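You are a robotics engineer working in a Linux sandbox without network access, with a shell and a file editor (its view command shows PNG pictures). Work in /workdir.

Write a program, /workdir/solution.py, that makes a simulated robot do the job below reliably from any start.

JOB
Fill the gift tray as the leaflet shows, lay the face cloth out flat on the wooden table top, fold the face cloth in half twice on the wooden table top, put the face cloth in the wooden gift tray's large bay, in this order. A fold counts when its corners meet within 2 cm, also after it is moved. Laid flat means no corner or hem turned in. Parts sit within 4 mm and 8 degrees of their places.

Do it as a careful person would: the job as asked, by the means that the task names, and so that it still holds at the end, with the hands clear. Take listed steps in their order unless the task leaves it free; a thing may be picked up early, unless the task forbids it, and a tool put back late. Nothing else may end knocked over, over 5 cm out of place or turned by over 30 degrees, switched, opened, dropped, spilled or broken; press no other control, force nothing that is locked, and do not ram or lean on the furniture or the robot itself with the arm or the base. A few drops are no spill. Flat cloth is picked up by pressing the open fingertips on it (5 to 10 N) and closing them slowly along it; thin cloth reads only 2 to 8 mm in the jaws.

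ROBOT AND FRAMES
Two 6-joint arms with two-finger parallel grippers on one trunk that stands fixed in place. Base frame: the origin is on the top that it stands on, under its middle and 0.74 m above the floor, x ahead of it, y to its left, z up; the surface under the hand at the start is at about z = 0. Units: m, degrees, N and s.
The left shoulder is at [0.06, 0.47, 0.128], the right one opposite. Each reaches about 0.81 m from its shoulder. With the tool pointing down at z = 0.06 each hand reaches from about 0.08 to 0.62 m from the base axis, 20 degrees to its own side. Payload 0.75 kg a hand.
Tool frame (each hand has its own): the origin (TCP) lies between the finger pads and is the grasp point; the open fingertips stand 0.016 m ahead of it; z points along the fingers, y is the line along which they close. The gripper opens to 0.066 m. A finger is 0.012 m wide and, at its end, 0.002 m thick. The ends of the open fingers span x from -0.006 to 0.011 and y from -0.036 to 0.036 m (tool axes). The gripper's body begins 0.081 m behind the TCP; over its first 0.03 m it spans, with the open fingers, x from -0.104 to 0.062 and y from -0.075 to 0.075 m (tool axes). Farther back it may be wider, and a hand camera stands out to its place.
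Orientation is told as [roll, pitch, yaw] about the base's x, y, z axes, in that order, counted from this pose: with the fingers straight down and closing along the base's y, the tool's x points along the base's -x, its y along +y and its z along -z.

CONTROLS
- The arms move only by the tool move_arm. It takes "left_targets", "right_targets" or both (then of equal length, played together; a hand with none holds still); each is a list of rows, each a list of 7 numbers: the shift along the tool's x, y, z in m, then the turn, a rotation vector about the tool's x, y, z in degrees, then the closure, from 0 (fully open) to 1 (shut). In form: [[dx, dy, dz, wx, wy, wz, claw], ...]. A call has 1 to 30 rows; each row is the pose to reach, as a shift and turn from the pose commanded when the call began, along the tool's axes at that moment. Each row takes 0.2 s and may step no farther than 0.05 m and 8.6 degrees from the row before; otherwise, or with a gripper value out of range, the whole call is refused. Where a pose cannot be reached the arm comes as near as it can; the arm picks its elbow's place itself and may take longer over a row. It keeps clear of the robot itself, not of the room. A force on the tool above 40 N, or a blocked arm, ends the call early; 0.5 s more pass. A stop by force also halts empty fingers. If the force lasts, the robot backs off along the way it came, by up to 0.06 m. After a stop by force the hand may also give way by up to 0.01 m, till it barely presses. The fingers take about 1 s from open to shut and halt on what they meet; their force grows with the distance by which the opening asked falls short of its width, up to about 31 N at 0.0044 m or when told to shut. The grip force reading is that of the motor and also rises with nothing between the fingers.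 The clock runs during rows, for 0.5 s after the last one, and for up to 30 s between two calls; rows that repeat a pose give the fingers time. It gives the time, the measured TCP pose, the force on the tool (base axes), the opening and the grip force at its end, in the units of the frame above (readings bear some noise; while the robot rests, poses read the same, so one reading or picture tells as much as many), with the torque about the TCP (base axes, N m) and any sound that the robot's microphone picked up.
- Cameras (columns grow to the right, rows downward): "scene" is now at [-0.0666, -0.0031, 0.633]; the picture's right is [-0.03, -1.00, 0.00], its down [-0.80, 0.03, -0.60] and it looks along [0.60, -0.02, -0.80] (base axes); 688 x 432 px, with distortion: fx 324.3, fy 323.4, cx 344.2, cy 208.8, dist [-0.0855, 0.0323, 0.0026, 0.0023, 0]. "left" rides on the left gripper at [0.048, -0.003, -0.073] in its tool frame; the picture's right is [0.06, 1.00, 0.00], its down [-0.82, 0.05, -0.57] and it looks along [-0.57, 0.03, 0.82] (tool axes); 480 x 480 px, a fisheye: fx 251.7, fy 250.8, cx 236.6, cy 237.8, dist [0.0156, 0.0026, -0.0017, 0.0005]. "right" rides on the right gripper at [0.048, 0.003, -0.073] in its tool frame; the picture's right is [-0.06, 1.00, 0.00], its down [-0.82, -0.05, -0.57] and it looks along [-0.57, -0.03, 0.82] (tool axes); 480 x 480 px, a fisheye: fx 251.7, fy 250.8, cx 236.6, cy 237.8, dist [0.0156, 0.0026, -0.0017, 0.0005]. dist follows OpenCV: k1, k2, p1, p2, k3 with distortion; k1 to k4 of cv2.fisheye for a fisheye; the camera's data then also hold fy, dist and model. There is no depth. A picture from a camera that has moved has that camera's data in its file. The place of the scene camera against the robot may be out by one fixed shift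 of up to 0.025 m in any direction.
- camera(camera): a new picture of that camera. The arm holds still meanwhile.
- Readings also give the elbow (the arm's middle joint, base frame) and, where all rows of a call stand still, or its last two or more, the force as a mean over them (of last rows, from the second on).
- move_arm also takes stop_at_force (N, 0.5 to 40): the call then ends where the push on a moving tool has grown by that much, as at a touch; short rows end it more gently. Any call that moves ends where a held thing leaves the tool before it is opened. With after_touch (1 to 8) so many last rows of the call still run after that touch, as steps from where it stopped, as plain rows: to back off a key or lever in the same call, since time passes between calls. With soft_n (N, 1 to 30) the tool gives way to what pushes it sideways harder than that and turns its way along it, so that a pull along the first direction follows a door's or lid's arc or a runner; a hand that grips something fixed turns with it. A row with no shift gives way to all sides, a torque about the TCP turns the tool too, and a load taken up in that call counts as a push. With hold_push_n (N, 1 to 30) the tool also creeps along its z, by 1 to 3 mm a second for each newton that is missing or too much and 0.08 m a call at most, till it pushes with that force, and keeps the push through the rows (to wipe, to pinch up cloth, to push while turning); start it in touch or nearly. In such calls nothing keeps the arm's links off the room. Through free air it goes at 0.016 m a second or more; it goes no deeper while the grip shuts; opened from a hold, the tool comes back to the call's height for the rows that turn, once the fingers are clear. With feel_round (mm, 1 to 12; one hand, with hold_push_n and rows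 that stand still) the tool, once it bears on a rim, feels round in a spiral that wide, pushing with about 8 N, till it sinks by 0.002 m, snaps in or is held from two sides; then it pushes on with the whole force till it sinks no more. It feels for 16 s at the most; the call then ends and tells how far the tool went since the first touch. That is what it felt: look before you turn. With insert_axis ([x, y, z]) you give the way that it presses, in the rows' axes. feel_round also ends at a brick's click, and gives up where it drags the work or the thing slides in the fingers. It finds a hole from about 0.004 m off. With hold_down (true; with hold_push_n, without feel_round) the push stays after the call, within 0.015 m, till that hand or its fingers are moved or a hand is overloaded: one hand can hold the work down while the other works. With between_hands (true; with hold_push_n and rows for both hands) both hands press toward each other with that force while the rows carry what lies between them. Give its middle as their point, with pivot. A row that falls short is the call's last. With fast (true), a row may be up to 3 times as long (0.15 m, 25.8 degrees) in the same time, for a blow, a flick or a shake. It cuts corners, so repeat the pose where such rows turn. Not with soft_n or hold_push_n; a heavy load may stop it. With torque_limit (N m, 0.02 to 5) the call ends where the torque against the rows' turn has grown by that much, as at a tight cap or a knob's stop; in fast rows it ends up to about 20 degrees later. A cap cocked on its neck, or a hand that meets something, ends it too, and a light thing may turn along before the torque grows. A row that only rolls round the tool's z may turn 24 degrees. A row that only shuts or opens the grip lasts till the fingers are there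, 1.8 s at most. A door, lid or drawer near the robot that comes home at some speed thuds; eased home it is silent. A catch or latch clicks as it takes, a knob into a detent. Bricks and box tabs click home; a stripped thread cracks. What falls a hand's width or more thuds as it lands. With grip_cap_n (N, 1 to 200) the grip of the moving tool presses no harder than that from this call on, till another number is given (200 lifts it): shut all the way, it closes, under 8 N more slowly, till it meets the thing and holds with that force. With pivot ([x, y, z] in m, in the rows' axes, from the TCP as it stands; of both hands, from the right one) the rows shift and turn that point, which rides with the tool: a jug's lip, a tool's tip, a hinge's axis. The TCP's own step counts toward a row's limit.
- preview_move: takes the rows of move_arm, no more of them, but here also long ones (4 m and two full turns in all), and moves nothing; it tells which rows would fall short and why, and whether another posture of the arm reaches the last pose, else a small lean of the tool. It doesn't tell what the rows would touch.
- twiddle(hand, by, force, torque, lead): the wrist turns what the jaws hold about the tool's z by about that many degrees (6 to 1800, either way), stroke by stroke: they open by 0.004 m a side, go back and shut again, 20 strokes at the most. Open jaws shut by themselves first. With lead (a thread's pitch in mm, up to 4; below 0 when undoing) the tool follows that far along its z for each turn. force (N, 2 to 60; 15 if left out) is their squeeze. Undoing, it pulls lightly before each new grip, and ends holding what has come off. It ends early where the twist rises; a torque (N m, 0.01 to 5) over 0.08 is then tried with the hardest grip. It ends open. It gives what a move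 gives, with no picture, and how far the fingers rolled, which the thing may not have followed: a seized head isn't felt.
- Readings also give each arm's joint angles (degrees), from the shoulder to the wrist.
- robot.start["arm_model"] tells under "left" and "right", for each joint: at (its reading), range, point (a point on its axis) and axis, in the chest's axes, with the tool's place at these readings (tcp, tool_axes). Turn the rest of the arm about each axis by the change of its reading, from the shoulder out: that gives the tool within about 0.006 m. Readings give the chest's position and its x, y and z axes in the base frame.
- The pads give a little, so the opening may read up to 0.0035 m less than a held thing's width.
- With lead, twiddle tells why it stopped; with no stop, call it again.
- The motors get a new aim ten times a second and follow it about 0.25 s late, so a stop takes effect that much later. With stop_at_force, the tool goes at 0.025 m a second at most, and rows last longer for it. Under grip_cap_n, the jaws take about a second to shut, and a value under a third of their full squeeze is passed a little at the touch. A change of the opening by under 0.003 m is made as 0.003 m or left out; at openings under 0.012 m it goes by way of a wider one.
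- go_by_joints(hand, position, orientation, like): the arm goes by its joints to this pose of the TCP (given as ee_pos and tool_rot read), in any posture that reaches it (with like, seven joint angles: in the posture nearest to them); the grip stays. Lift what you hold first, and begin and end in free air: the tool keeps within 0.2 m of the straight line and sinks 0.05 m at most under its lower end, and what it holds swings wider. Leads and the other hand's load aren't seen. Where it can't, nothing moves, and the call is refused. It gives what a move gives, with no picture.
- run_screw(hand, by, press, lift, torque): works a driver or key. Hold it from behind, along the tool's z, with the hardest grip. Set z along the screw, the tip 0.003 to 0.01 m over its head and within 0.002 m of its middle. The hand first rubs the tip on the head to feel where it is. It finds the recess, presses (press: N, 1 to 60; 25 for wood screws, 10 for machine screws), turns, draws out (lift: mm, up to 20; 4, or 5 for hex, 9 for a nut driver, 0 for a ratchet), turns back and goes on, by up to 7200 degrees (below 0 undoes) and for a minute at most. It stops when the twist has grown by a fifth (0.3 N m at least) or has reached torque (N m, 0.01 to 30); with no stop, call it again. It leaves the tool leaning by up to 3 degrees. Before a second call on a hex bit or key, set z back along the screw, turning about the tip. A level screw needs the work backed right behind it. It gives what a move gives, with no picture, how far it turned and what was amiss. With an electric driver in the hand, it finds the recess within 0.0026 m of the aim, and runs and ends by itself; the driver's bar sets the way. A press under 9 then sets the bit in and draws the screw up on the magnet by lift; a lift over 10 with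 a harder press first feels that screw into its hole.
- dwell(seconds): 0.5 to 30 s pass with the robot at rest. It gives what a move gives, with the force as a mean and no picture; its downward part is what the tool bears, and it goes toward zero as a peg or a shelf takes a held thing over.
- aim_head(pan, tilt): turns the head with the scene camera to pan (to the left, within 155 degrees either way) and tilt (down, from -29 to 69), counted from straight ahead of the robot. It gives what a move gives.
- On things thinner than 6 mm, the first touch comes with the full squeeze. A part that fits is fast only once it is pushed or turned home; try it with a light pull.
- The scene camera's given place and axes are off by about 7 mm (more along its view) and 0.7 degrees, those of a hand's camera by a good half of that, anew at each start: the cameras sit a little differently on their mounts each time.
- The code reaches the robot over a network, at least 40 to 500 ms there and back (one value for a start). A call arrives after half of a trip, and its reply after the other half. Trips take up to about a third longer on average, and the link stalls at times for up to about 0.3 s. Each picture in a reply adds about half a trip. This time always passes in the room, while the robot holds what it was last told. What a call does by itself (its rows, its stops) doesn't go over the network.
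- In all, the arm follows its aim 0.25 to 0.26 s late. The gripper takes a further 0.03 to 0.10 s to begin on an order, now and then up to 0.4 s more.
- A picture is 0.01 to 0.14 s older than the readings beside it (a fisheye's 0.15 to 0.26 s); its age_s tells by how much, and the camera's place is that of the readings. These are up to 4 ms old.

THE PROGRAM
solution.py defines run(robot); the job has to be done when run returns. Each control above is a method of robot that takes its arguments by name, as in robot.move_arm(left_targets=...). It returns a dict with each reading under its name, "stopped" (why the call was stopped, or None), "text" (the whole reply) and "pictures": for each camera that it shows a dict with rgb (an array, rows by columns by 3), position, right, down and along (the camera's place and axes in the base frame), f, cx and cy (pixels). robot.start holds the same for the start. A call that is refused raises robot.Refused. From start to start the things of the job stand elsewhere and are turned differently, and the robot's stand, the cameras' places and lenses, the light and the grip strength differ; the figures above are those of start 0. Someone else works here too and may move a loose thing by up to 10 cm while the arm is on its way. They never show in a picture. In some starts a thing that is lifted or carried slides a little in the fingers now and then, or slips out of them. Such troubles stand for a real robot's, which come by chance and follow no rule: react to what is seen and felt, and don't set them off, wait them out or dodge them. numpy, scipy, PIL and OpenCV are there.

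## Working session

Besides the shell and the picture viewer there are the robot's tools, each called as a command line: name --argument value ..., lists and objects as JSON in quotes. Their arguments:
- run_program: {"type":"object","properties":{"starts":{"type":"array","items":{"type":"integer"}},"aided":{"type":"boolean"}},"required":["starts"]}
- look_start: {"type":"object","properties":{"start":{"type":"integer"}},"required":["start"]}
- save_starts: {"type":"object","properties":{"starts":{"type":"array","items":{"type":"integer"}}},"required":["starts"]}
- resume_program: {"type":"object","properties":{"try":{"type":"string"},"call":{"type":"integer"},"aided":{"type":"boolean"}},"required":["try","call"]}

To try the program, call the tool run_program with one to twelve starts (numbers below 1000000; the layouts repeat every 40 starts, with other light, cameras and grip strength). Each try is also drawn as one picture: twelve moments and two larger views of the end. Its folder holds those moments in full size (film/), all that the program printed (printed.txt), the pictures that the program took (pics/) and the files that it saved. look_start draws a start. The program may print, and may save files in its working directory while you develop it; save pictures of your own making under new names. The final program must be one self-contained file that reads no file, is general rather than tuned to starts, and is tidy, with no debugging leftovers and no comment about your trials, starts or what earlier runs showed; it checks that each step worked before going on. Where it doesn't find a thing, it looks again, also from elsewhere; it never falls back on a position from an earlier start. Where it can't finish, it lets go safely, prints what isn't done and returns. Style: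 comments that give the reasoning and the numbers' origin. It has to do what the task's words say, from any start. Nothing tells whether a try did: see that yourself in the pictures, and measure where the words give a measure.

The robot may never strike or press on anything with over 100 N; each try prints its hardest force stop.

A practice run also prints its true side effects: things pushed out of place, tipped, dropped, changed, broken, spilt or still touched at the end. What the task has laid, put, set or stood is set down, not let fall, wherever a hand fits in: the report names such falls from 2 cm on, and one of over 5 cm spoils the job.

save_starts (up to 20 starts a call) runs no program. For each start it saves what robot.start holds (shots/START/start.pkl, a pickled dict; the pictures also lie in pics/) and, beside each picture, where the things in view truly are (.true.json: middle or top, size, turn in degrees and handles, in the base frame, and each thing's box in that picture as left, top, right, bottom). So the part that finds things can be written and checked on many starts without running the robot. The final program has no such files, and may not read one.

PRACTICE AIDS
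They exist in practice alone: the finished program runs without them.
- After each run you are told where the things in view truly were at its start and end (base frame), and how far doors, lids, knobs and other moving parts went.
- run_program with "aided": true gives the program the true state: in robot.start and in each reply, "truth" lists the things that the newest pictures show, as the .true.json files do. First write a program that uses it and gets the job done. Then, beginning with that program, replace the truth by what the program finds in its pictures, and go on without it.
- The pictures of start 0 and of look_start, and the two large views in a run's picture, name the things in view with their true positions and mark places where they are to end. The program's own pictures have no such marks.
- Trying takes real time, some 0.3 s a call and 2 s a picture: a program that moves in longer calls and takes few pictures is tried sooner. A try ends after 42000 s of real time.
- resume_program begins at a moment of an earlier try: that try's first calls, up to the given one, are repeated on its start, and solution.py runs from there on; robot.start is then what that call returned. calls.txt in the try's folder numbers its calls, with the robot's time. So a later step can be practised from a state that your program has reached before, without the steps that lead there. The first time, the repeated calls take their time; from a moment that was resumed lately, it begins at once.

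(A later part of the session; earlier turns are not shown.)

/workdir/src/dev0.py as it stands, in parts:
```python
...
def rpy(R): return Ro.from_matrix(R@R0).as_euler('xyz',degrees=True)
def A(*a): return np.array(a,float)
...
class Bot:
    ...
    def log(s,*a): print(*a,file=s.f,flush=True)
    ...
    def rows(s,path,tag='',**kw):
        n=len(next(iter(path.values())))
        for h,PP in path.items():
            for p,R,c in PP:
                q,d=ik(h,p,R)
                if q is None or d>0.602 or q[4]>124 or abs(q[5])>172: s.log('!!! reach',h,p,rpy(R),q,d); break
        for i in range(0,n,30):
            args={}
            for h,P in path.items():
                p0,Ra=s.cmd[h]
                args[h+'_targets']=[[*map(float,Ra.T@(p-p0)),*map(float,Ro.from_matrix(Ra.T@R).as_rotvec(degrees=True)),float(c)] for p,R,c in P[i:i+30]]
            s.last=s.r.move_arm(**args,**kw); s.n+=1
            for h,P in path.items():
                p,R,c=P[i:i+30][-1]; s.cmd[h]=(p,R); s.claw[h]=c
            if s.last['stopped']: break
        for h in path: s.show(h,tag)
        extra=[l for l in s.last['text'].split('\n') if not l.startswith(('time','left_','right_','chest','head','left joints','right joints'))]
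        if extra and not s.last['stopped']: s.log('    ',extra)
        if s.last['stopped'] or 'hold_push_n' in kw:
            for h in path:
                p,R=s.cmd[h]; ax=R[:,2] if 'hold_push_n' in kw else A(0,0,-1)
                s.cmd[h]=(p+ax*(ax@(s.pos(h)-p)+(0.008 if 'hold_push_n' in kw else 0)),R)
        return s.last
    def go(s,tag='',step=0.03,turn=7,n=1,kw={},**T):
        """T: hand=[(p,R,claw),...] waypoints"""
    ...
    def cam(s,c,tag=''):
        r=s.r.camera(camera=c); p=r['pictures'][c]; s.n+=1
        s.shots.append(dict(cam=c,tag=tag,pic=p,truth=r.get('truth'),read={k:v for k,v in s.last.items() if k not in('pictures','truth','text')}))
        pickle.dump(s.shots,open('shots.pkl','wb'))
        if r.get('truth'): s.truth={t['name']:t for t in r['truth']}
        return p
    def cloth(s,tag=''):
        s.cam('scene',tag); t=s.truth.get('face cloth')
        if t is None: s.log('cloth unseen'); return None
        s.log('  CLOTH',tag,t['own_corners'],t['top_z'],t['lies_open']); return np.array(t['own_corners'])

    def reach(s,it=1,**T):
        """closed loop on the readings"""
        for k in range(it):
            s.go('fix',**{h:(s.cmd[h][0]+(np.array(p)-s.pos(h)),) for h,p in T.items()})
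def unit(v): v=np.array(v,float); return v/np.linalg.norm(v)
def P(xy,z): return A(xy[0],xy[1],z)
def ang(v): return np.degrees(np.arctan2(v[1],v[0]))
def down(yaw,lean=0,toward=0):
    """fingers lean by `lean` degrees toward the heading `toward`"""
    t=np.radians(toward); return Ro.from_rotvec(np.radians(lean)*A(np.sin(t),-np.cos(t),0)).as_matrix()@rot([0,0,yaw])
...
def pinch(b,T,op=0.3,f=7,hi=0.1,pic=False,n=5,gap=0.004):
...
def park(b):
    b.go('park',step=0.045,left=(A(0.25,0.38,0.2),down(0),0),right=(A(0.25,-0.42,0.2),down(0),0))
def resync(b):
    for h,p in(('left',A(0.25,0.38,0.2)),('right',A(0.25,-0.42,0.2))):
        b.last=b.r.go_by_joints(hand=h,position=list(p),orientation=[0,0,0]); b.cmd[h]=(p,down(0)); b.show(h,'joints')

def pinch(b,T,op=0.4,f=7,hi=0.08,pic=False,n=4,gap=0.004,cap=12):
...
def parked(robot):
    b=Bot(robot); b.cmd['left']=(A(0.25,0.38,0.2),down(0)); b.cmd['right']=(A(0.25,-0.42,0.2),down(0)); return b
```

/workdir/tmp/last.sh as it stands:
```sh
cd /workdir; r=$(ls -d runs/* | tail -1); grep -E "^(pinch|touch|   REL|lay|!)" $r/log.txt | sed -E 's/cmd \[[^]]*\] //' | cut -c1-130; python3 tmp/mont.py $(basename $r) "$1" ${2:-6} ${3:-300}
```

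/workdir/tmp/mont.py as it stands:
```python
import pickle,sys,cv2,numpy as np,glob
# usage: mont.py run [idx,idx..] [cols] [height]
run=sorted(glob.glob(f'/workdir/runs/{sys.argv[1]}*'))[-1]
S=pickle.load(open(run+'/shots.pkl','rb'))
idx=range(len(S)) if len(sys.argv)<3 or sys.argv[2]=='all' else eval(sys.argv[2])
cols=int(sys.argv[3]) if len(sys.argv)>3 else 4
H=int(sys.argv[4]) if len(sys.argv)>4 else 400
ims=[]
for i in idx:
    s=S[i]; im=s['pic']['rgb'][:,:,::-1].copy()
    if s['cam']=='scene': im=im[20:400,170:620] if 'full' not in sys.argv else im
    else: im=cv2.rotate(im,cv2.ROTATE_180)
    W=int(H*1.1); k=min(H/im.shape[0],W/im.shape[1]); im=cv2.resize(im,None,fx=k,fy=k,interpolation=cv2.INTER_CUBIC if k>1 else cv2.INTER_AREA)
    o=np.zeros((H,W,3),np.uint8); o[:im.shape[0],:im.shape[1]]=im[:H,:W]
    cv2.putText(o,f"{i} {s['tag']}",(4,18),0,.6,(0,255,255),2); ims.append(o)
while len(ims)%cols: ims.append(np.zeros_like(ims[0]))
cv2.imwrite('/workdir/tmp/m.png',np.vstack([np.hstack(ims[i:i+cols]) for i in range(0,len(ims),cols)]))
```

View /workdir/tmp/m.png

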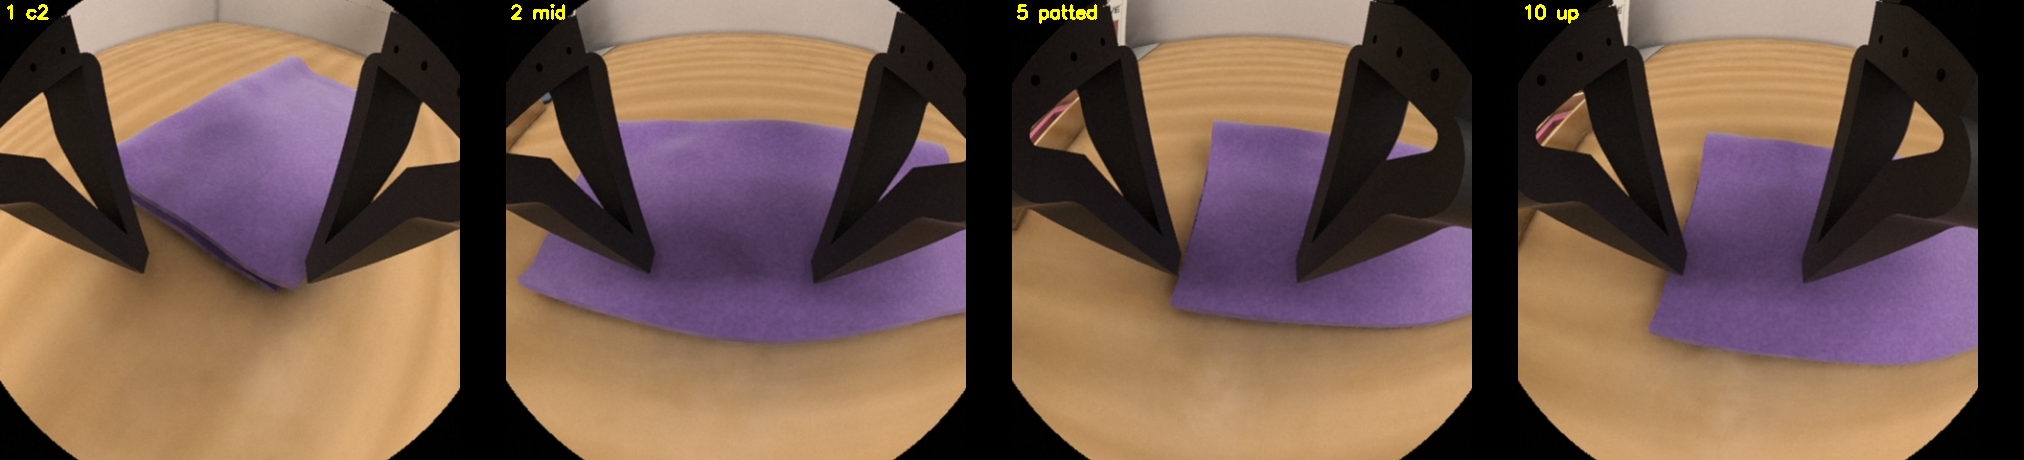

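```bash
cd /workdir
cat >> src/dev0.py <<'E'
def rel(b,C): b.log('   REL',((C-C[3])*1000).round().astype(int).tolist(),C[3]); return C
def outline(b,z=0.005):
    """cloth outline points in the table plane from the last scene shot, shifted so that truth c3 fits"""
    p=b.shots[-1]['pic']; im=p['rgb'].astype(int); m=((im[...,2]-im[...,1]>12)&(im[...,2]>im[...,0])).astype(np.uint8)
    cs=max(cv2.findContours(m,cv2.RETR_EXTERNAL,cv2.CHAIN_APPROX_NONE)[0],key=cv2.contourArea)[:,0].astype(float)
    K=np.array([[p['f'],0,p['cx']],[0,p['fy'],p['cy']],[0,0,1]]); u=cv2.undistortPoints(cs[:,None],K,np.array(p['dist']))[:,0]
    d=u[:,:1]*p['right']+u[:,1:]*p['down']+p['along']; return (p['position']+d*((z-p['position'][2])/d[:,2:]))[:,:2]
E
cat > solution.py <<'E'
import sys; sys.path.insert(0,'/workdir/src')
from dev0 import *
def run(robot):
    b=parked(robot)
    C=b.cloth('flat')
    T={}
    e=unit((C[1]-C[2])[:2]); n=A(e[1],-e[0])
    T['left']=(C[2][:2]+0.02*e+0.014*n,down(-90))
    T['right']=(C[1][:2]-0.02*e+0.014*n,down(90))
    pinch(b,T,gap=0.0,cap=9); C=b.cloth('pinched')
    tg={'left':C[3][:2]+0.011*e-0.035*n,'right':C[0][:2]-0.029*e-0.033*n}
    b.go('fold',step=0.025,**{h:[(P(T[h][0]+(tg[h]-T[h][0])*u,z),) for u,z in((0.05,0.05),(0.25,0.10),(0.5,0.115),(0.75,0.09),(1,0.045))] for h in T})
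    b.reach(**{h:P(tg[h],0.027) for h in T}); b.cloth('down')
    b.go('open',left=(None,None,0.3),right=(None,None,0.3))
    b.go('up',**{h:(P(tg[h],0.12),) for h in T}); park(b); resync(b); C=b.cloth('fold1')
    e=unit((C[2]-C[1])[:2]); n=A(e[1],-e[0]); h='right'
    g=(C[0]+C[1])[:2]/2+0.073*n+0.012*e
    pinch(b,{h:(g,down(ang(n)))},op=0.25,pic=True,gap=0.0,cap=9); C=b.cloth('pinched')
    tg=(C[2]+C[3])[:2]/2+0.073*n-0.033*e
    b.go('fold',step=0.025,**{h:[(P(g+(tg-g)*u,z),) for u,z in((0.05,0.05),(0.25,0.10),(0.5,0.11),(0.75,0.09),(1,0.055))]})
    b.reach(**{h:P(tg,0.035)}); b.cloth('down'); b.cam(h,'down')
    b.go('open',right=(None,None,0.1)); b.cam(h,'open')
    b.go('up',right=(P(tg,0.08),)); b.cam(h,'up');park(b); resync(b); C=rel(b,b.cloth('fold2'))
    o=outline(b); b.log(o.min(0),o.max(0))
    b.go('look',left=(A(.2,.09,.07),down(-45))); b.cam('left','corner'); park(b); resync(b)
E
```

```text
(no output)
```

resume_program --try "runs/009_start0" --call 24 --aided true

```text
start 0: the program ran to its end; ended at 108 s after 40 calls; force stops 1, the hardest at 56 N; side effects: none; picture: runs/016_start0/film.png
truly, at the start (base frame, m): wooden gift tray middle [0.31, 0.455, 0.018], turned -90.0 degrees; slatted soap dish middle [0.486, 0.535, 0.024], turned -90.0 degrees; blossom bath soap middle [0.486, 0.445, 0.021], turned -90.0 degrees; hand balm tin middle [0.479, 0.377, 0.025], turned -112.0 degrees; face cloth middle [0.468, -0.38, 0.007], its own corners [[0.454, -0.43, 0.008], [0.617, -0.527, 0.024], [0.384, -0.352, 0.008], [0.354, -0.215, 0.003]], 63% lying open; wooden table top top [0.346, 0.12, 0.0], turned -90.0 degrees; wooden gift tray's large bay top [0.31, 0.502, 0.006], turned -90.0 degrees; gift board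 middle [0.486, 0.45, 0.004], turned -90.0 degrees; bath gift leaflet middle [0.636, 0.55, 0.133], turned -90.0 degrees; microwave door middle [0.346, -0.804, 0.311], turned to 0.0 degrees (shut 0.0, open 100.0)
truly, at the end (base frame, m): wooden gift tray middle [0.31, 0.455, 0.018], turned -90.0 degrees; slatted soap dish middle [0.486, 0.535, 0.024], turned -90.0 degrees; blossom bath soap middle [0.486, 0.445, 0.021], turned -90.0 degrees; hand balm tin middle [0.479, 0.377, 0.025], turned -112.0 degrees; face cloth middle [0.24, -0.029, 0.008], its own corners [[0.171, -0.183, 0.003], [0.166, -0.172, 0.019], [0.197, 0.119, 0.011], [0.167, 0.11, 0.005]], 51% lying open; wooden table top top [0.346, 0.12, 0.0], turned -90.0 degrees; wooden gift tray's large bay top [0.31, 0.502, 0.006], turned -90.0 degrees; gift board middle [0.486, 0.45, 0.004], turned -90.0 degrees; microwave door middle [0.346, -0.804, 0.311], turned to 0.0 degrees (shut 0.0, open 100.0); bath gift leaflet middle [0.636, 0.55, 0.133], turned -90.0 degrees
truly, parts that move: microwave door turns from 0 (shut) to 100 (open) degrees: 0 at the start, 0 to 0 on the way, 0 at the end; top left sink unit drawer slides from 0 (shut) to 475 (open) mm: 0 at the start, 0 to 0 on the way, 0 at the end
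```

```bash
cd /workdir; r=$(ls -d runs/* | tail -1); grep -E "^(pinch|open|\[|   REL|  CLOTH|!)" $r/log.txt | sed -E 's/cmd \[[^]]*\] //' | cut -c1-130; tail -1 $r/calls.txt; python3 tmp/mont.py $(basename $r) "[4,5,8,9,10,12]" 6 300
```

```text
  CLOTH flat [[0.153, -0.163, 0.003], [0.451, -0.183, 0.003], [0.455, 0.119, 0.003], [0.168, 0.133, 0.006]] 0.009 0.99
pinch      t=61.3 w=21 l p [0.438  0.0971 0.0172] [-0.2, 0.0, -90.1] F [-0.8, -0.5, 9.3] w 0.0083 5.7 
pinch      t=61.3 w=21 r p [ 0.4392 -0.1567  0.0173] [-1.1, -1.0, 89.7] F [2.5, 1.8, 9.4] w 0.0051 10.4 
  CLOTH pinched [[0.17, -0.174, 0.003], [0.44, -0.175, 0.005], [0.439, 0.115, 0.004], [0.171, 0.128, 0.005]] 0.017 0.96
  CLOTH down [[0.173, -0.175, 0.003], [0.203, -0.163, 0.019], [0.204, 0.135, 0.021], [0.171, 0.128, 0.006]] 0.033 0.48
open       t=67.6 w=38 l p [0.205  0.118  0.0314] [-0.1, 0.6, -89.8] F [-1.4, 3.5, 0.2] w 0.0458 0.0 
open       t=67.6 w=38 r p [ 0.2034 -0.1449  0.0305] [-1.0, -0.9, 89.6] F [1.7, 2.6, 2.2] w 0.0464 0.0 
  CLOTH fold1 [[0.172, -0.174, 0.003], [0.168, -0.163, 0.023], [0.171, 0.138, 0.018], [0.17, 0.128, 0.003]] 0.029 0.52
pinch      t=84.2 w=59 r p [ 0.2445 -0.153   0.0195] [0.9, -0.5, -0.3] F [0.0, 1.3, 10.6] w 0.0214 5.0 
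  CLOTH pinched [[0.176, -0.182, 0.003], [0.169, -0.17, 0.022], [0.17, 0.128, 0.018], [0.17, 0.117, 0.003]] 0.028 0.52
!!! reach right [0.2422 0.1155 0.0709] [ 0.     0.    -0.571] None 0.6296032399195312
  CLOTH down [[0.171, -0.183, 0.003], [0.166, -0.172, 0.019], [0.17, 0.128, 0.018], [0.17, 0.117, 0.003]] 0.025 0.52
!!! reach right [0.2392 0.3023 0.035 ] [ 0.     0.    -0.571] None 0.800059947155598
open       t=91.4 w=69 r p [0.245  0.0866 0.0324] [-0.7, 0.1, -0.5] F [-6.3, -19.1, -1.9] w 0.0592 0.1 
!!! reach right [0.2397 0.2757 0.0406] [ 0.     0.    -0.571] None 0.7752158566882866
  CLOTH fold2 [[0.171, -0.183, 0.003], [0.166, -0.172, 0.019], [0.197, 0.119, 0.011], [0.167, 0.11, 0.005]] 0.034 0.51
   REL [[4, -293, -2], [-1, -282, 14], [30, 9, 6], [0, 0, 0]] [0.167 0.11  0.005]
[ 0.1827 -0.1843] [0.3376 0.1169]
64 107.8 s go_by_joints
```

View /workdir/tmp/m.png

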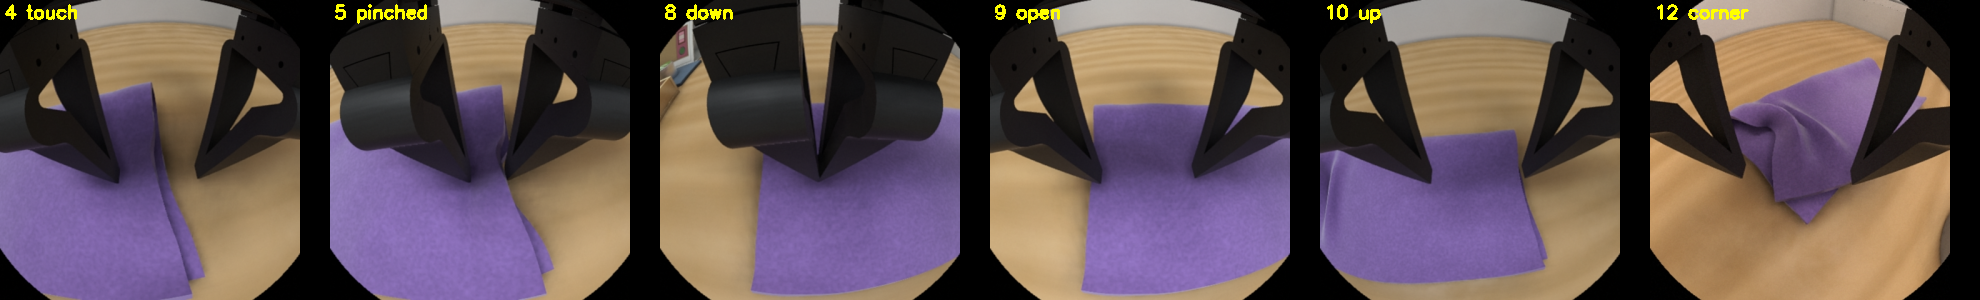

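```bash
cd /workdir
python3 - <<'E'
s=open('/workdir/src/dev0.py').read()
s=s.replace("s.log('!!! reach',h,p,rpy(R),q,d); break","s.log('!!! reach',h,p,rpy(R),q,d); raise RuntimeError('reach')")
open('/workdir/src/dev0.py','w').write(s)
E
cat > solution.py <<'E'
import sys; sys.path.insert(0,'/workdir/src')
from dev0 import *
def run(robot):
    b=parked(robot); h='right'
    C=b.cloth('fold1')
    b.go('over',right=[(A(.24,-.02,.1),down(0),0.),(A(.24,-.02,.045),)])
    b.go('touch',step=0.004,right=(b.cmd[h][0]-A(0,0,0.045),),kw=dict(stop_at_force=5))
    b.go('drag',step=0.006,right=(b.cmd[h][0]+A(0.0,-0.045,0),)); b.go('up',right=(b.cmd[h][0]+A(0,0,.05),)); C=b.cloth('shifted')
    e=unit((C[2]-C[1])[:2]); n=A(e[1],-e[0]); h='right'
    g=(C[0]+C[1])[:2]/2+0.073*n+0.02*e
    pinch(b,{h:(g,down(ang(n)))},op=0.2,pic=True,gap=0.0,cap=14); C=b.cloth('pinched')
    tg=(C[2]+C[3])[:2]/2+0.073*n-0.042*e
    b.go('fold',step=0.025,**{h:[(P(g+(tg-g)*u,z),) for u,z in((0.05,0.05),(0.25,0.10),(0.5,0.11),(0.75,0.09),(1,0.055))]})
    b.reach(**{h:P(tg,0.035)}); b.cloth('down'); b.cam(h,'down')
    b.go('open',right=(None,None,0.0)); b.cam(h,'open')
    b.go('up',right=(P(tg,0.08),)); b.cam(h,'up');park(b); resync(b); C=rel(b,b.cloth('fold2'))
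    o=outline(b); b.log(o.min(0),o.max(0))
    b.go('look',left=(A(.2,.05,.07),down(-45))); b.cam('left','corner'); park(b); resync(b)
E
```

```text
(no output)
```

resume_program --try "runs/016_start0" --call 39 --aided true

```text
start 0: the program ran to its end; ended at 115 s after 30 calls; force stops 0; side effects: none; picture: runs/017_start0/film.png
truly, at the start (base frame, m): wooden gift tray middle [0.31, 0.455, 0.018], turned -90.0 degrees; slatted soap dish middle [0.486, 0.535, 0.024], turned -90.0 degrees; blossom bath soap middle [0.486, 0.445, 0.021], turned -90.0 degrees; hand balm tin middle [0.479, 0.377, 0.025], turned -112.0 degrees; face cloth middle [0.468, -0.38, 0.007], its own corners [[0.454, -0.43, 0.008], [0.617, -0.527, 0.024], [0.384, -0.352, 0.008], [0.354, -0.215, 0.003]], 63% lying open; wooden table top top [0.346, 0.12, 0.0], turned -90.0 degrees; wooden gift tray's large bay top [0.31, 0.502, 0.006], turned -90.0 degrees; gift board middle [0.486, 0.45, 0.004], turned -90.0 degrees; bath gift leaflet middle [0.636, 0.55, 0.133], turned -90.0 degrees; microwave door middle [0.346, -0.804, 0.311], turned to 0.0 degrees (shut 0.0, open 100.0)
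truly, at the end (base frame, m): wooden gift tray middle [0.31, 0.455, 0.018], turned -90.0 degrees; slatted soap dish middle [0.486, 0.535, 0.024], turned -90.0 degrees; blossom bath soap middle [0.486, 0.445, 0.021], turned -90.0 degrees; hand balm tin middle [0.479, 0.377, 0.025], turned -112.0 degrees; face cloth middle [0.235, -0.002, 0.013], its own corners [[0.169, 0.067, 0.024], [0.163, 0.079, 0.014], [0.165, 0.075, 0.008], [0.166, 0.064, 0.003]], 28% lying open; wooden table top top [0.346, 0.12, 0.0], turned -90.0 degrees; wooden gift tray's large bay top [0.31, 0.502, 0.006], turned -90.0 degrees; gift board middle [0.486, 0.45, 0.004], turned -90.0 degrees; microwave door middle [0.346, -0.804, 0.311], turned to 0.0 degrees (shut 0.0, open 100.0); bath gift leaflet middle [0.636, 0.55, 0.133], turned -90.0 degrees
truly, parts that move: microwave door turns from 0 (shut) to 100 (open) degrees: 0 at the start, 0 to 0 on the way, 0 at the end
```

```bash
cd /workdir; r=$(ls -d runs/* | tail -1); grep -E "^(pinch|open|\[|   REL|  CLOTH|!)" $r/log.txt | sed -E 's/cmd \[[^]]*\] //' | cut -c1-130; tail -1 $r/calls.txt; python3 tmp/mont.py $(basename $r) "[2,3,6,7,8,10]" 6 300
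```

```text
  CLOTH fold1 [[0.172, -0.174, 0.003], [0.168, -0.163, 0.023], [0.171, 0.138, 0.018], [0.17, 0.128, 0.003]] 0.029 0.52
  CLOTH shifted [[0.17, -0.219, 0.003], [0.166, -0.207, 0.022], [0.167, 0.092, 0.018], [0.166, 0.081, 0.003]] 0.025 0.52
pinch      t=93.7 w=32 r p [ 0.2412 -0.1889  0.0193] [0.5, -0.2, -0.1] F [-0.3, 1.3, 10.7] w 0.0077 16.8 
  CLOTH pinched [[0.185, -0.226, 0.008], [0.17, -0.218, 0.031], [0.166, 0.076, 0.018], [0.166, 0.065, 0.003]] 0.032 0.5
  CLOTH down [[0.17, 0.011, 0.026], [0.164, 0.062, 0.046], [0.165, 0.075, 0.014], [0.166, 0.064, 0.003]] 0.063 0.28
open       t=100.5 w=53 r p [0.2375 0.0292 0.0351] [-1.2, 0.5, -0.3] F [-4.1, -12.1, -1.2] w 0.0659 0.0 
  CLOTH fold2 [[0.169, 0.067, 0.024], [0.163, 0.079, 0.014], [0.165, 0.075, 0.008], [0.166, 0.064, 0.003]] 0.046 0.28
   REL [[3, 3, 21], [-3, 15, 11], [-1, 11, 5], [0, 0, 0]] [0.166 0.064 0.003]
[ 0.1799 -0.0847] [0.3394 0.0748]
69 114.4 s go_by_joints
```

View /workdir/tmp/m.png

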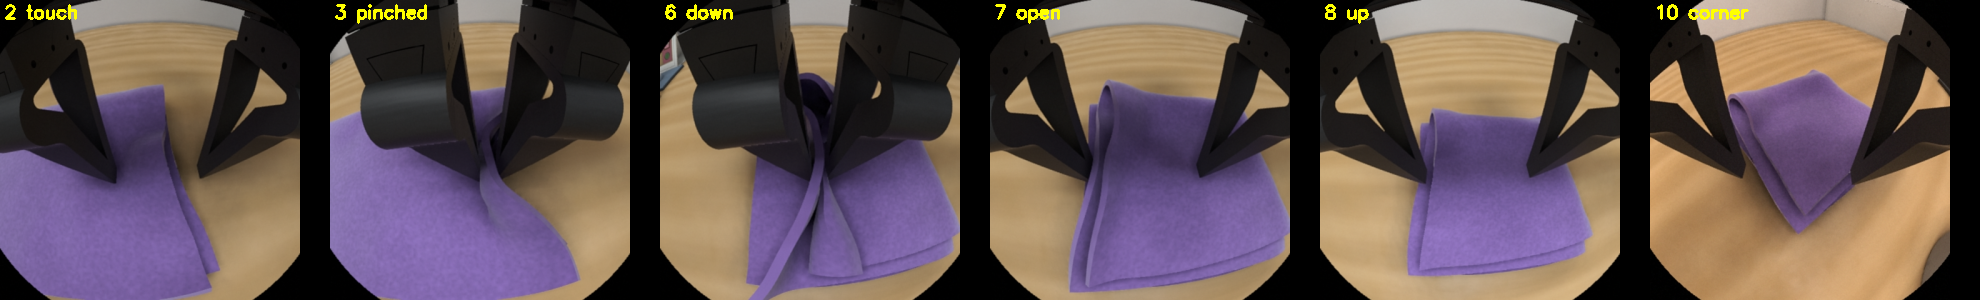

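```bash
cd /workdir
cat >> src/dev0.py <<'E'
def carry(robot,g,o,yaw,L=0.13,op=0.0,f=7,cap=14,zend=0.035,opn=0.15,ctr=A(.243,-.004),lean=0,over=0.0):
    b=parked(robot); h='left'; g=A(*g); o=unit(o)
    C=rel(b,b.cloth('fold2'))
    bay=A(0.31,0.502); R=down(yaw)
    pinch(b,{h:(g,R)},op=op,pic=True,gap=0.0,f=f,n=5,cap=cap); rel(b,b.cloth('pinched'))
    top=L+0.075
    b.go('lift',step=0.02,left=[(P(g-o*0.03,0.1),),(P(g-o*0.07+A(0,.03),top),)]); rel(b,b.cloth('lifted'))
    robot.aim_head(pan=30,tilt=55)
    e=bay+(g-ctr)
    b.go('carry',step=0.03,left=(P(e-o*(0.85*L+over),top),))
    b.go('lay',step=0.015,left=[(P(e-o*(0.85*L+over),L+0.035),),(P(e-o*0.22*L,0.08),),(P(e,zend),)]); rel(b,b.cloth('laid')); b.cam(h,'laid')
    b.go('open',left=(None,None,opn)); b.cam(h,'open')
    b.go('up',step=.005,left=(P(e,0.08),)); b.cam(h,'up'); b.go('away',left=(A(.25,.62,.2),)); rel(b,b.cloth('end'))
E
cat > solution.py <<'E'
import sys; sys.path.insert(0,'/workdir/src')
from dev0 import *
def run(robot):
    carry(robot,(0.243,-0.066),(0,-1),0)
E
```

```text
(no output)
```

resume_program --try "runs/017_start0" --call 69 --aided true

```text
start 0: the program ran to its end; ended at 147 s after 21 calls; force stops 0; side effects: none; picture: runs/018_start0/film.png
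truly, at the start (base frame, m): wooden gift tray middle [0.31, 0.455, 0.018], turned -90.0 degrees; slatted soap dish middle [0.486, 0.535, 0.024], turned -90.0 degrees; blossom bath soap middle [0.486, 0.445, 0.021], turned -90.0 degrees; hand balm tin middle [0.479, 0.377, 0.025], turned -112.0 degrees; face cloth middle [0.468, -0.38, 0.007], its own corners [[0.454, -0.43, 0.008], [0.617, -0.527, 0.024], [0.384, -0.352, 0.008], [0.354, -0.215, 0.003]], 63% lying open; wooden table top top [0.346, 0.12, 0.0], turned -90.0 degrees; wooden gift tray's large bay top [0.31, 0.502, 0.006], turned -90.0 degrees; gift board middle [0.486, 0.45, 0.004], turned -90.0 degrees; bath gift leaflet middle [0.636, 0.55, 0.133], turned -90.0 degrees; microwave door middle [0.346, -0.804, 0.311], turned to 0.0 degrees (shut 0.0, open 100.0)
truly, at the end (base frame, m): wooden gift tray middle [0.31, 0.455, 0.018], turned -90.0 degrees; slatted soap dish middle [0.486, 0.535, 0.024], turned -90.0 degrees; blossom bath soap middle [0.486, 0.445, 0.021], turned -90.0 degrees; hand balm tin middle [0.479, 0.377, 0.025], turned -112.0 degrees; face cloth middle [0.313, 0.486, 0.024], its own corners [[0.236, 0.553, 0.011], [0.253, 0.575, 0.009], [0.256, 0.521, 0.014], [0.251, 0.526, 0.009]], 26% lying open; wooden table top top [0.346, 0.12, 0.0], turned -90.0 degrees; wooden gift tray's large bay top [0.31, 0.502, 0.006], turned -90.0 degrees; gift board middle [0.486, 0.45, 0.004], turned -90.0 degrees; bath gift leaflet middle [0.636, 0.55, 0.133], turned -90.0 degrees
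truly, parts that move: microwave door turns from 0 (shut) to 100 (open) degrees: 0 at the start, 0 to 0 on the way, 0 at the end
```

```bash
bash /workdir/tmp/last.sh "[1,2,4,6,7,8]"; cp /workdir/tmp/m.png /workdir/tmp/v1.png; cd /workdir; sed -i 's/carry(robot.*/carry(robot,(0.243,0.056),(0,1),0)/' solution.py
```

```text
   REL [[3, 3, 21], [-3, 15, 11], [-1, 11, 5], [0, 0, 0]] [0.166 0.064 0.003]
touch      t=121.5 w=12 l p [ 0.243  -0.0655  0.0274] [0.8, 0.3, 0.0] F [-0.5, 2.1, 0.6] w 0.0656 0.1 stopped in row 5 (left hand)
pinch      t=126.1 w=29 l p [ 0.2442 -0.0669  0.0243] [0.2, 0.2, 0.2] F [4.1, -7.6, 12.3] w 0.0179 12.0 
   REL [[3, 2, 24], [-3, 15, 11], [-1, 12, 5], [0, 0, 0]] [0.171 0.043 0.003]
   REL [[-14, 39, 43], [2, 18, 10], [1, 14, 1], [0, 0, 0]] [0.175 0.023 0.047]
lay        t=139.4 w=76 l p [0.3104 0.4419 0.0445] [0.1, -0.1, -0.2] F [0.4, 2.1, 6.5] w 0.0125 13.4 
   REL [[-17, 26, 9], [-2, 48, 0], [5, -5, 5], [0, 0, 0]] [0.252 0.51  0.009]
   REL [[-15, 27, 2], [2, 49, 0], [5, -5, 5], [0, 0, 0]] [0.251 0.526 0.009]
```

resume_program --try "runs/017_start0" --call 69 --aided true

```text
start 0: the program ran to its end; ended at 145 s after 21 calls; force stops 0; side effects: none; picture: runs/019_start0/film.png
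truly, at the start (base frame, m): wooden gift tray middle [0.31, 0.455, 0.018], turned -90.0 degrees; slatted soap dish middle [0.486, 0.535, 0.024], turned -90.0 degrees; blossom bath soap middle [0.486, 0.445, 0.021], turned -90.0 degrees; hand balm tin middle [0.479, 0.377, 0.025], turned -112.0 degrees; face cloth middle [0.468, -0.38, 0.007], its own corners [[0.454, -0.43, 0.008], [0.617, -0.527, 0.024], [0.384, -0.352, 0.008], [0.354, -0.215, 0.003]], 63% lying open; wooden table top top [0.346, 0.12, 0.0], turned -90.0 degrees; wooden gift tray's large bay top [0.31, 0.502, 0.006], turned -90.0 degrees; gift board middle [0.486, 0.45, 0.004], turned -90.0 degrees; bath gift leaflet middle [0.636, 0.55, 0.133], turned -90.0 degrees; microwave door middle [0.346, -0.804, 0.311], turned to 0.0 degrees (shut 0.0, open 100.0)
truly, at the end (base frame, m): wooden gift tray middle [0.31, 0.455, 0.018], turned -90.0 degrees; slatted soap dish middle [0.486, 0.535, 0.024], turned -90.0 degrees; blossom bath soap middle [0.486, 0.445, 0.021], turned -90.0 degrees; hand balm tin middle [0.479, 0.377, 0.025], turned -112.0 degrees; face cloth middle [0.311, 0.499, 0.021], its own corners [[0.233, 0.569, 0.033], [0.232, 0.58, 0.011], [0.233, 0.57, 0.009], [0.255, 0.524, 0.009]], 28% lying open; wooden table top top [0.346, 0.12, 0.0], turned -90.0 degrees; wooden gift tray's large bay top [0.31, 0.502, 0.006], turned -90.0 degrees; gift board middle [0.486, 0.45, 0.004], turned -90.0 degrees; bath gift leaflet middle [0.636, 0.55, 0.133], turned -90.0 degrees
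truly, parts that move: microwave door turns from 0 (shut) to 100 (open) degrees: 0 at the start, 0 to 0 on the way, 0 at the end
```

```bash
bash /workdir/tmp/last.sh "[1,2,4,6,7,8]"; cp /workdir/tmp/m.png /workdir/tmp/v2.png; cd /workdir; sed -i 's/carry(robot.*/carry(robot,(0.185,0.0),(-1,0),-90)/' solution.py
```

```text
   REL [[3, 3, 21], [-3, 15, 11], [-1, 11, 5], [0, 0, 0]] [0.166 0.064 0.003]
touch      t=120.9 w=10 l p [0.2429 0.0559 0.0256] [0.6, 0.3, 0.4] F [0.7, -0.5, 0.4] w 0.0659 1.0 stopped in row 6 (left hand): t
pinch      t=125.6 w=28 l p [0.2419 0.0499 0.0242] [-0.8, -0.2, -0.1] F [2.8, -5.7, 10.8] w 0.0131 12.9 
   REL [[9, -19, 53], [11, 14, 9], [10, 10, 4], [0, 0, 0]] [0.167 0.079 0.003]
   REL [[-3, -89, 192], [10, -42, 154], [10, -46, 149], [0, 0, 0]] [0.17  0.103 0.031]
lay        t=138.2 w=64 l p [0.3097 0.5602 0.0415] [-0.2, 0.2, -0.3] F [1.4, -0.7, 4.8] w 0.0106 14.5 
   REL [[-13, 30, 49], [-3, 56, 4], [-4, 50, 0], [0, 0, 0]] [0.256 0.539 0.009]
   REL [[-22, 45, 24], [-23, 56, 2], [-22, 46, 0], [0, 0, 0]] [0.255 0.524 0.009]
```

resume_program --try "runs/017_start0" --call 69 --aided true

```text
start 0: the program ran to its end; ended at 146 s after 21 calls; force stops 0; side effects: none; picture: runs/020_start0/film.png
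truly, at the start (base frame, m): wooden gift tray middle [0.31, 0.455, 0.018], turned -90.0 degrees; slatted soap dish middle [0.486, 0.535, 0.024], turned -90.0 degrees; blossom bath soap middle [0.486, 0.445, 0.021], turned -90.0 degrees; hand balm tin middle [0.479, 0.377, 0.025], turned -112.0 degrees; face cloth middle [0.468, -0.38, 0.007], its own corners [[0.454, -0.43, 0.008], [0.617, -0.527, 0.024], [0.384, -0.352, 0.008], [0.354, -0.215, 0.003]], 63% lying open; wooden table top top [0.346, 0.12, 0.0], turned -90.0 degrees; wooden gift tray's large bay top [0.31, 0.502, 0.006], turned -90.0 degrees; gift board middle [0.486, 0.45, 0.004], turned -90.0 degrees; bath gift leaflet middle [0.636, 0.55, 0.133], turned -90.0 degrees; microwave door middle [0.346, -0.804, 0.311], turned to 0.0 degrees (shut 0.0, open 100.0)
truly, at the end (base frame, m): wooden gift tray middle [0.31, 0.455, 0.018], turned -90.0 degrees; slatted soap dish middle [0.486, 0.535, 0.024], turned -90.0 degrees; blossom bath soap middle [0.486, 0.445, 0.021], turned -90.0 degrees; hand balm tin middle [0.479, 0.377, 0.025], turned -112.0 degrees; face cloth middle [0.321, 0.48, 0.023], its own corners [[0.217, 0.557, 0.019], [0.221, 0.571, 0.009], [0.279, 0.509, 0.009], [0.283, 0.484, 0.011]], 28% lying open; wooden table top top [0.346, 0.12, 0.0], turned -90.0 degrees; wooden gift tray's large bay top [0.31, 0.502, 0.006], turned -90.0 degrees; gift board middle [0.486, 0.45, 0.004], turned -90.0 degrees; bath gift leaflet middle [0.636, 0.55, 0.133], turned -90.0 degrees; microwave door middle [0.346, -0.804, 0.311], turned to 0.0 degrees (shut 0.0, open 100.0)
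truly, parts that move: microwave door turns from 0 (shut) to 100 (open) degrees: 0 at the start, 0 to 0 on the way, 0 at the end
```

```bash
bash /workdir/tmp/last.sh "[1,2,4,6,7,8]"; cd /workdir/tmp; python3 -c "
import cv2,numpy as np
cv2.imwrite('m.png',np.vstack([cv2.imread(f) for f in('v1.png','v2.png','m.png')]))"
```

```text
   REL [[3, 3, 21], [-3, 15, 11], [-1, 11, 5], [0, 0, 0]] [0.166 0.064 0.003]
touch      t=121.1 w=8 l p [ 0.1856 -0.0004  0.0272] [-0.1, 0.4, -89.8] F [1.0, -3.2, 1.5] w 0.0656 0.1 stopped in row 5 (left han
pinch      t=125.5 w=21 l p [ 0.1914 -0.0011  0.025 ] [0.3, -0.3, -89.5] F [3.8, -2.8, 11.1] w 0.0118 12.0 
   REL [[9, -6, 40], [-5, 1, 11], [-3, 11, 6], [0, 0, 0]] [0.152 0.06  0.003]
   REL [[112, 19, 204], [59, 19, 150], [2, 17, 5], [0, 0, 0]] [0.151 0.065 0.016]
lay        t=138.5 w=60 l p [0.2514 0.5052 0.0411] [-0.5, 0.1, -90.3] F [2.6, 0.7, 2.0] w 0.007 12.5 
   REL [[-28, 70, 59], [-52, 66, 1], [-7, 26, 0], [0, 0, 0]] [0.266 0.481 0.008]
   REL [[-66, 73, 8], [-62, 87, -2], [-4, 25, -2], [0, 0, 0]] [0.283 0.484 0.011]
```

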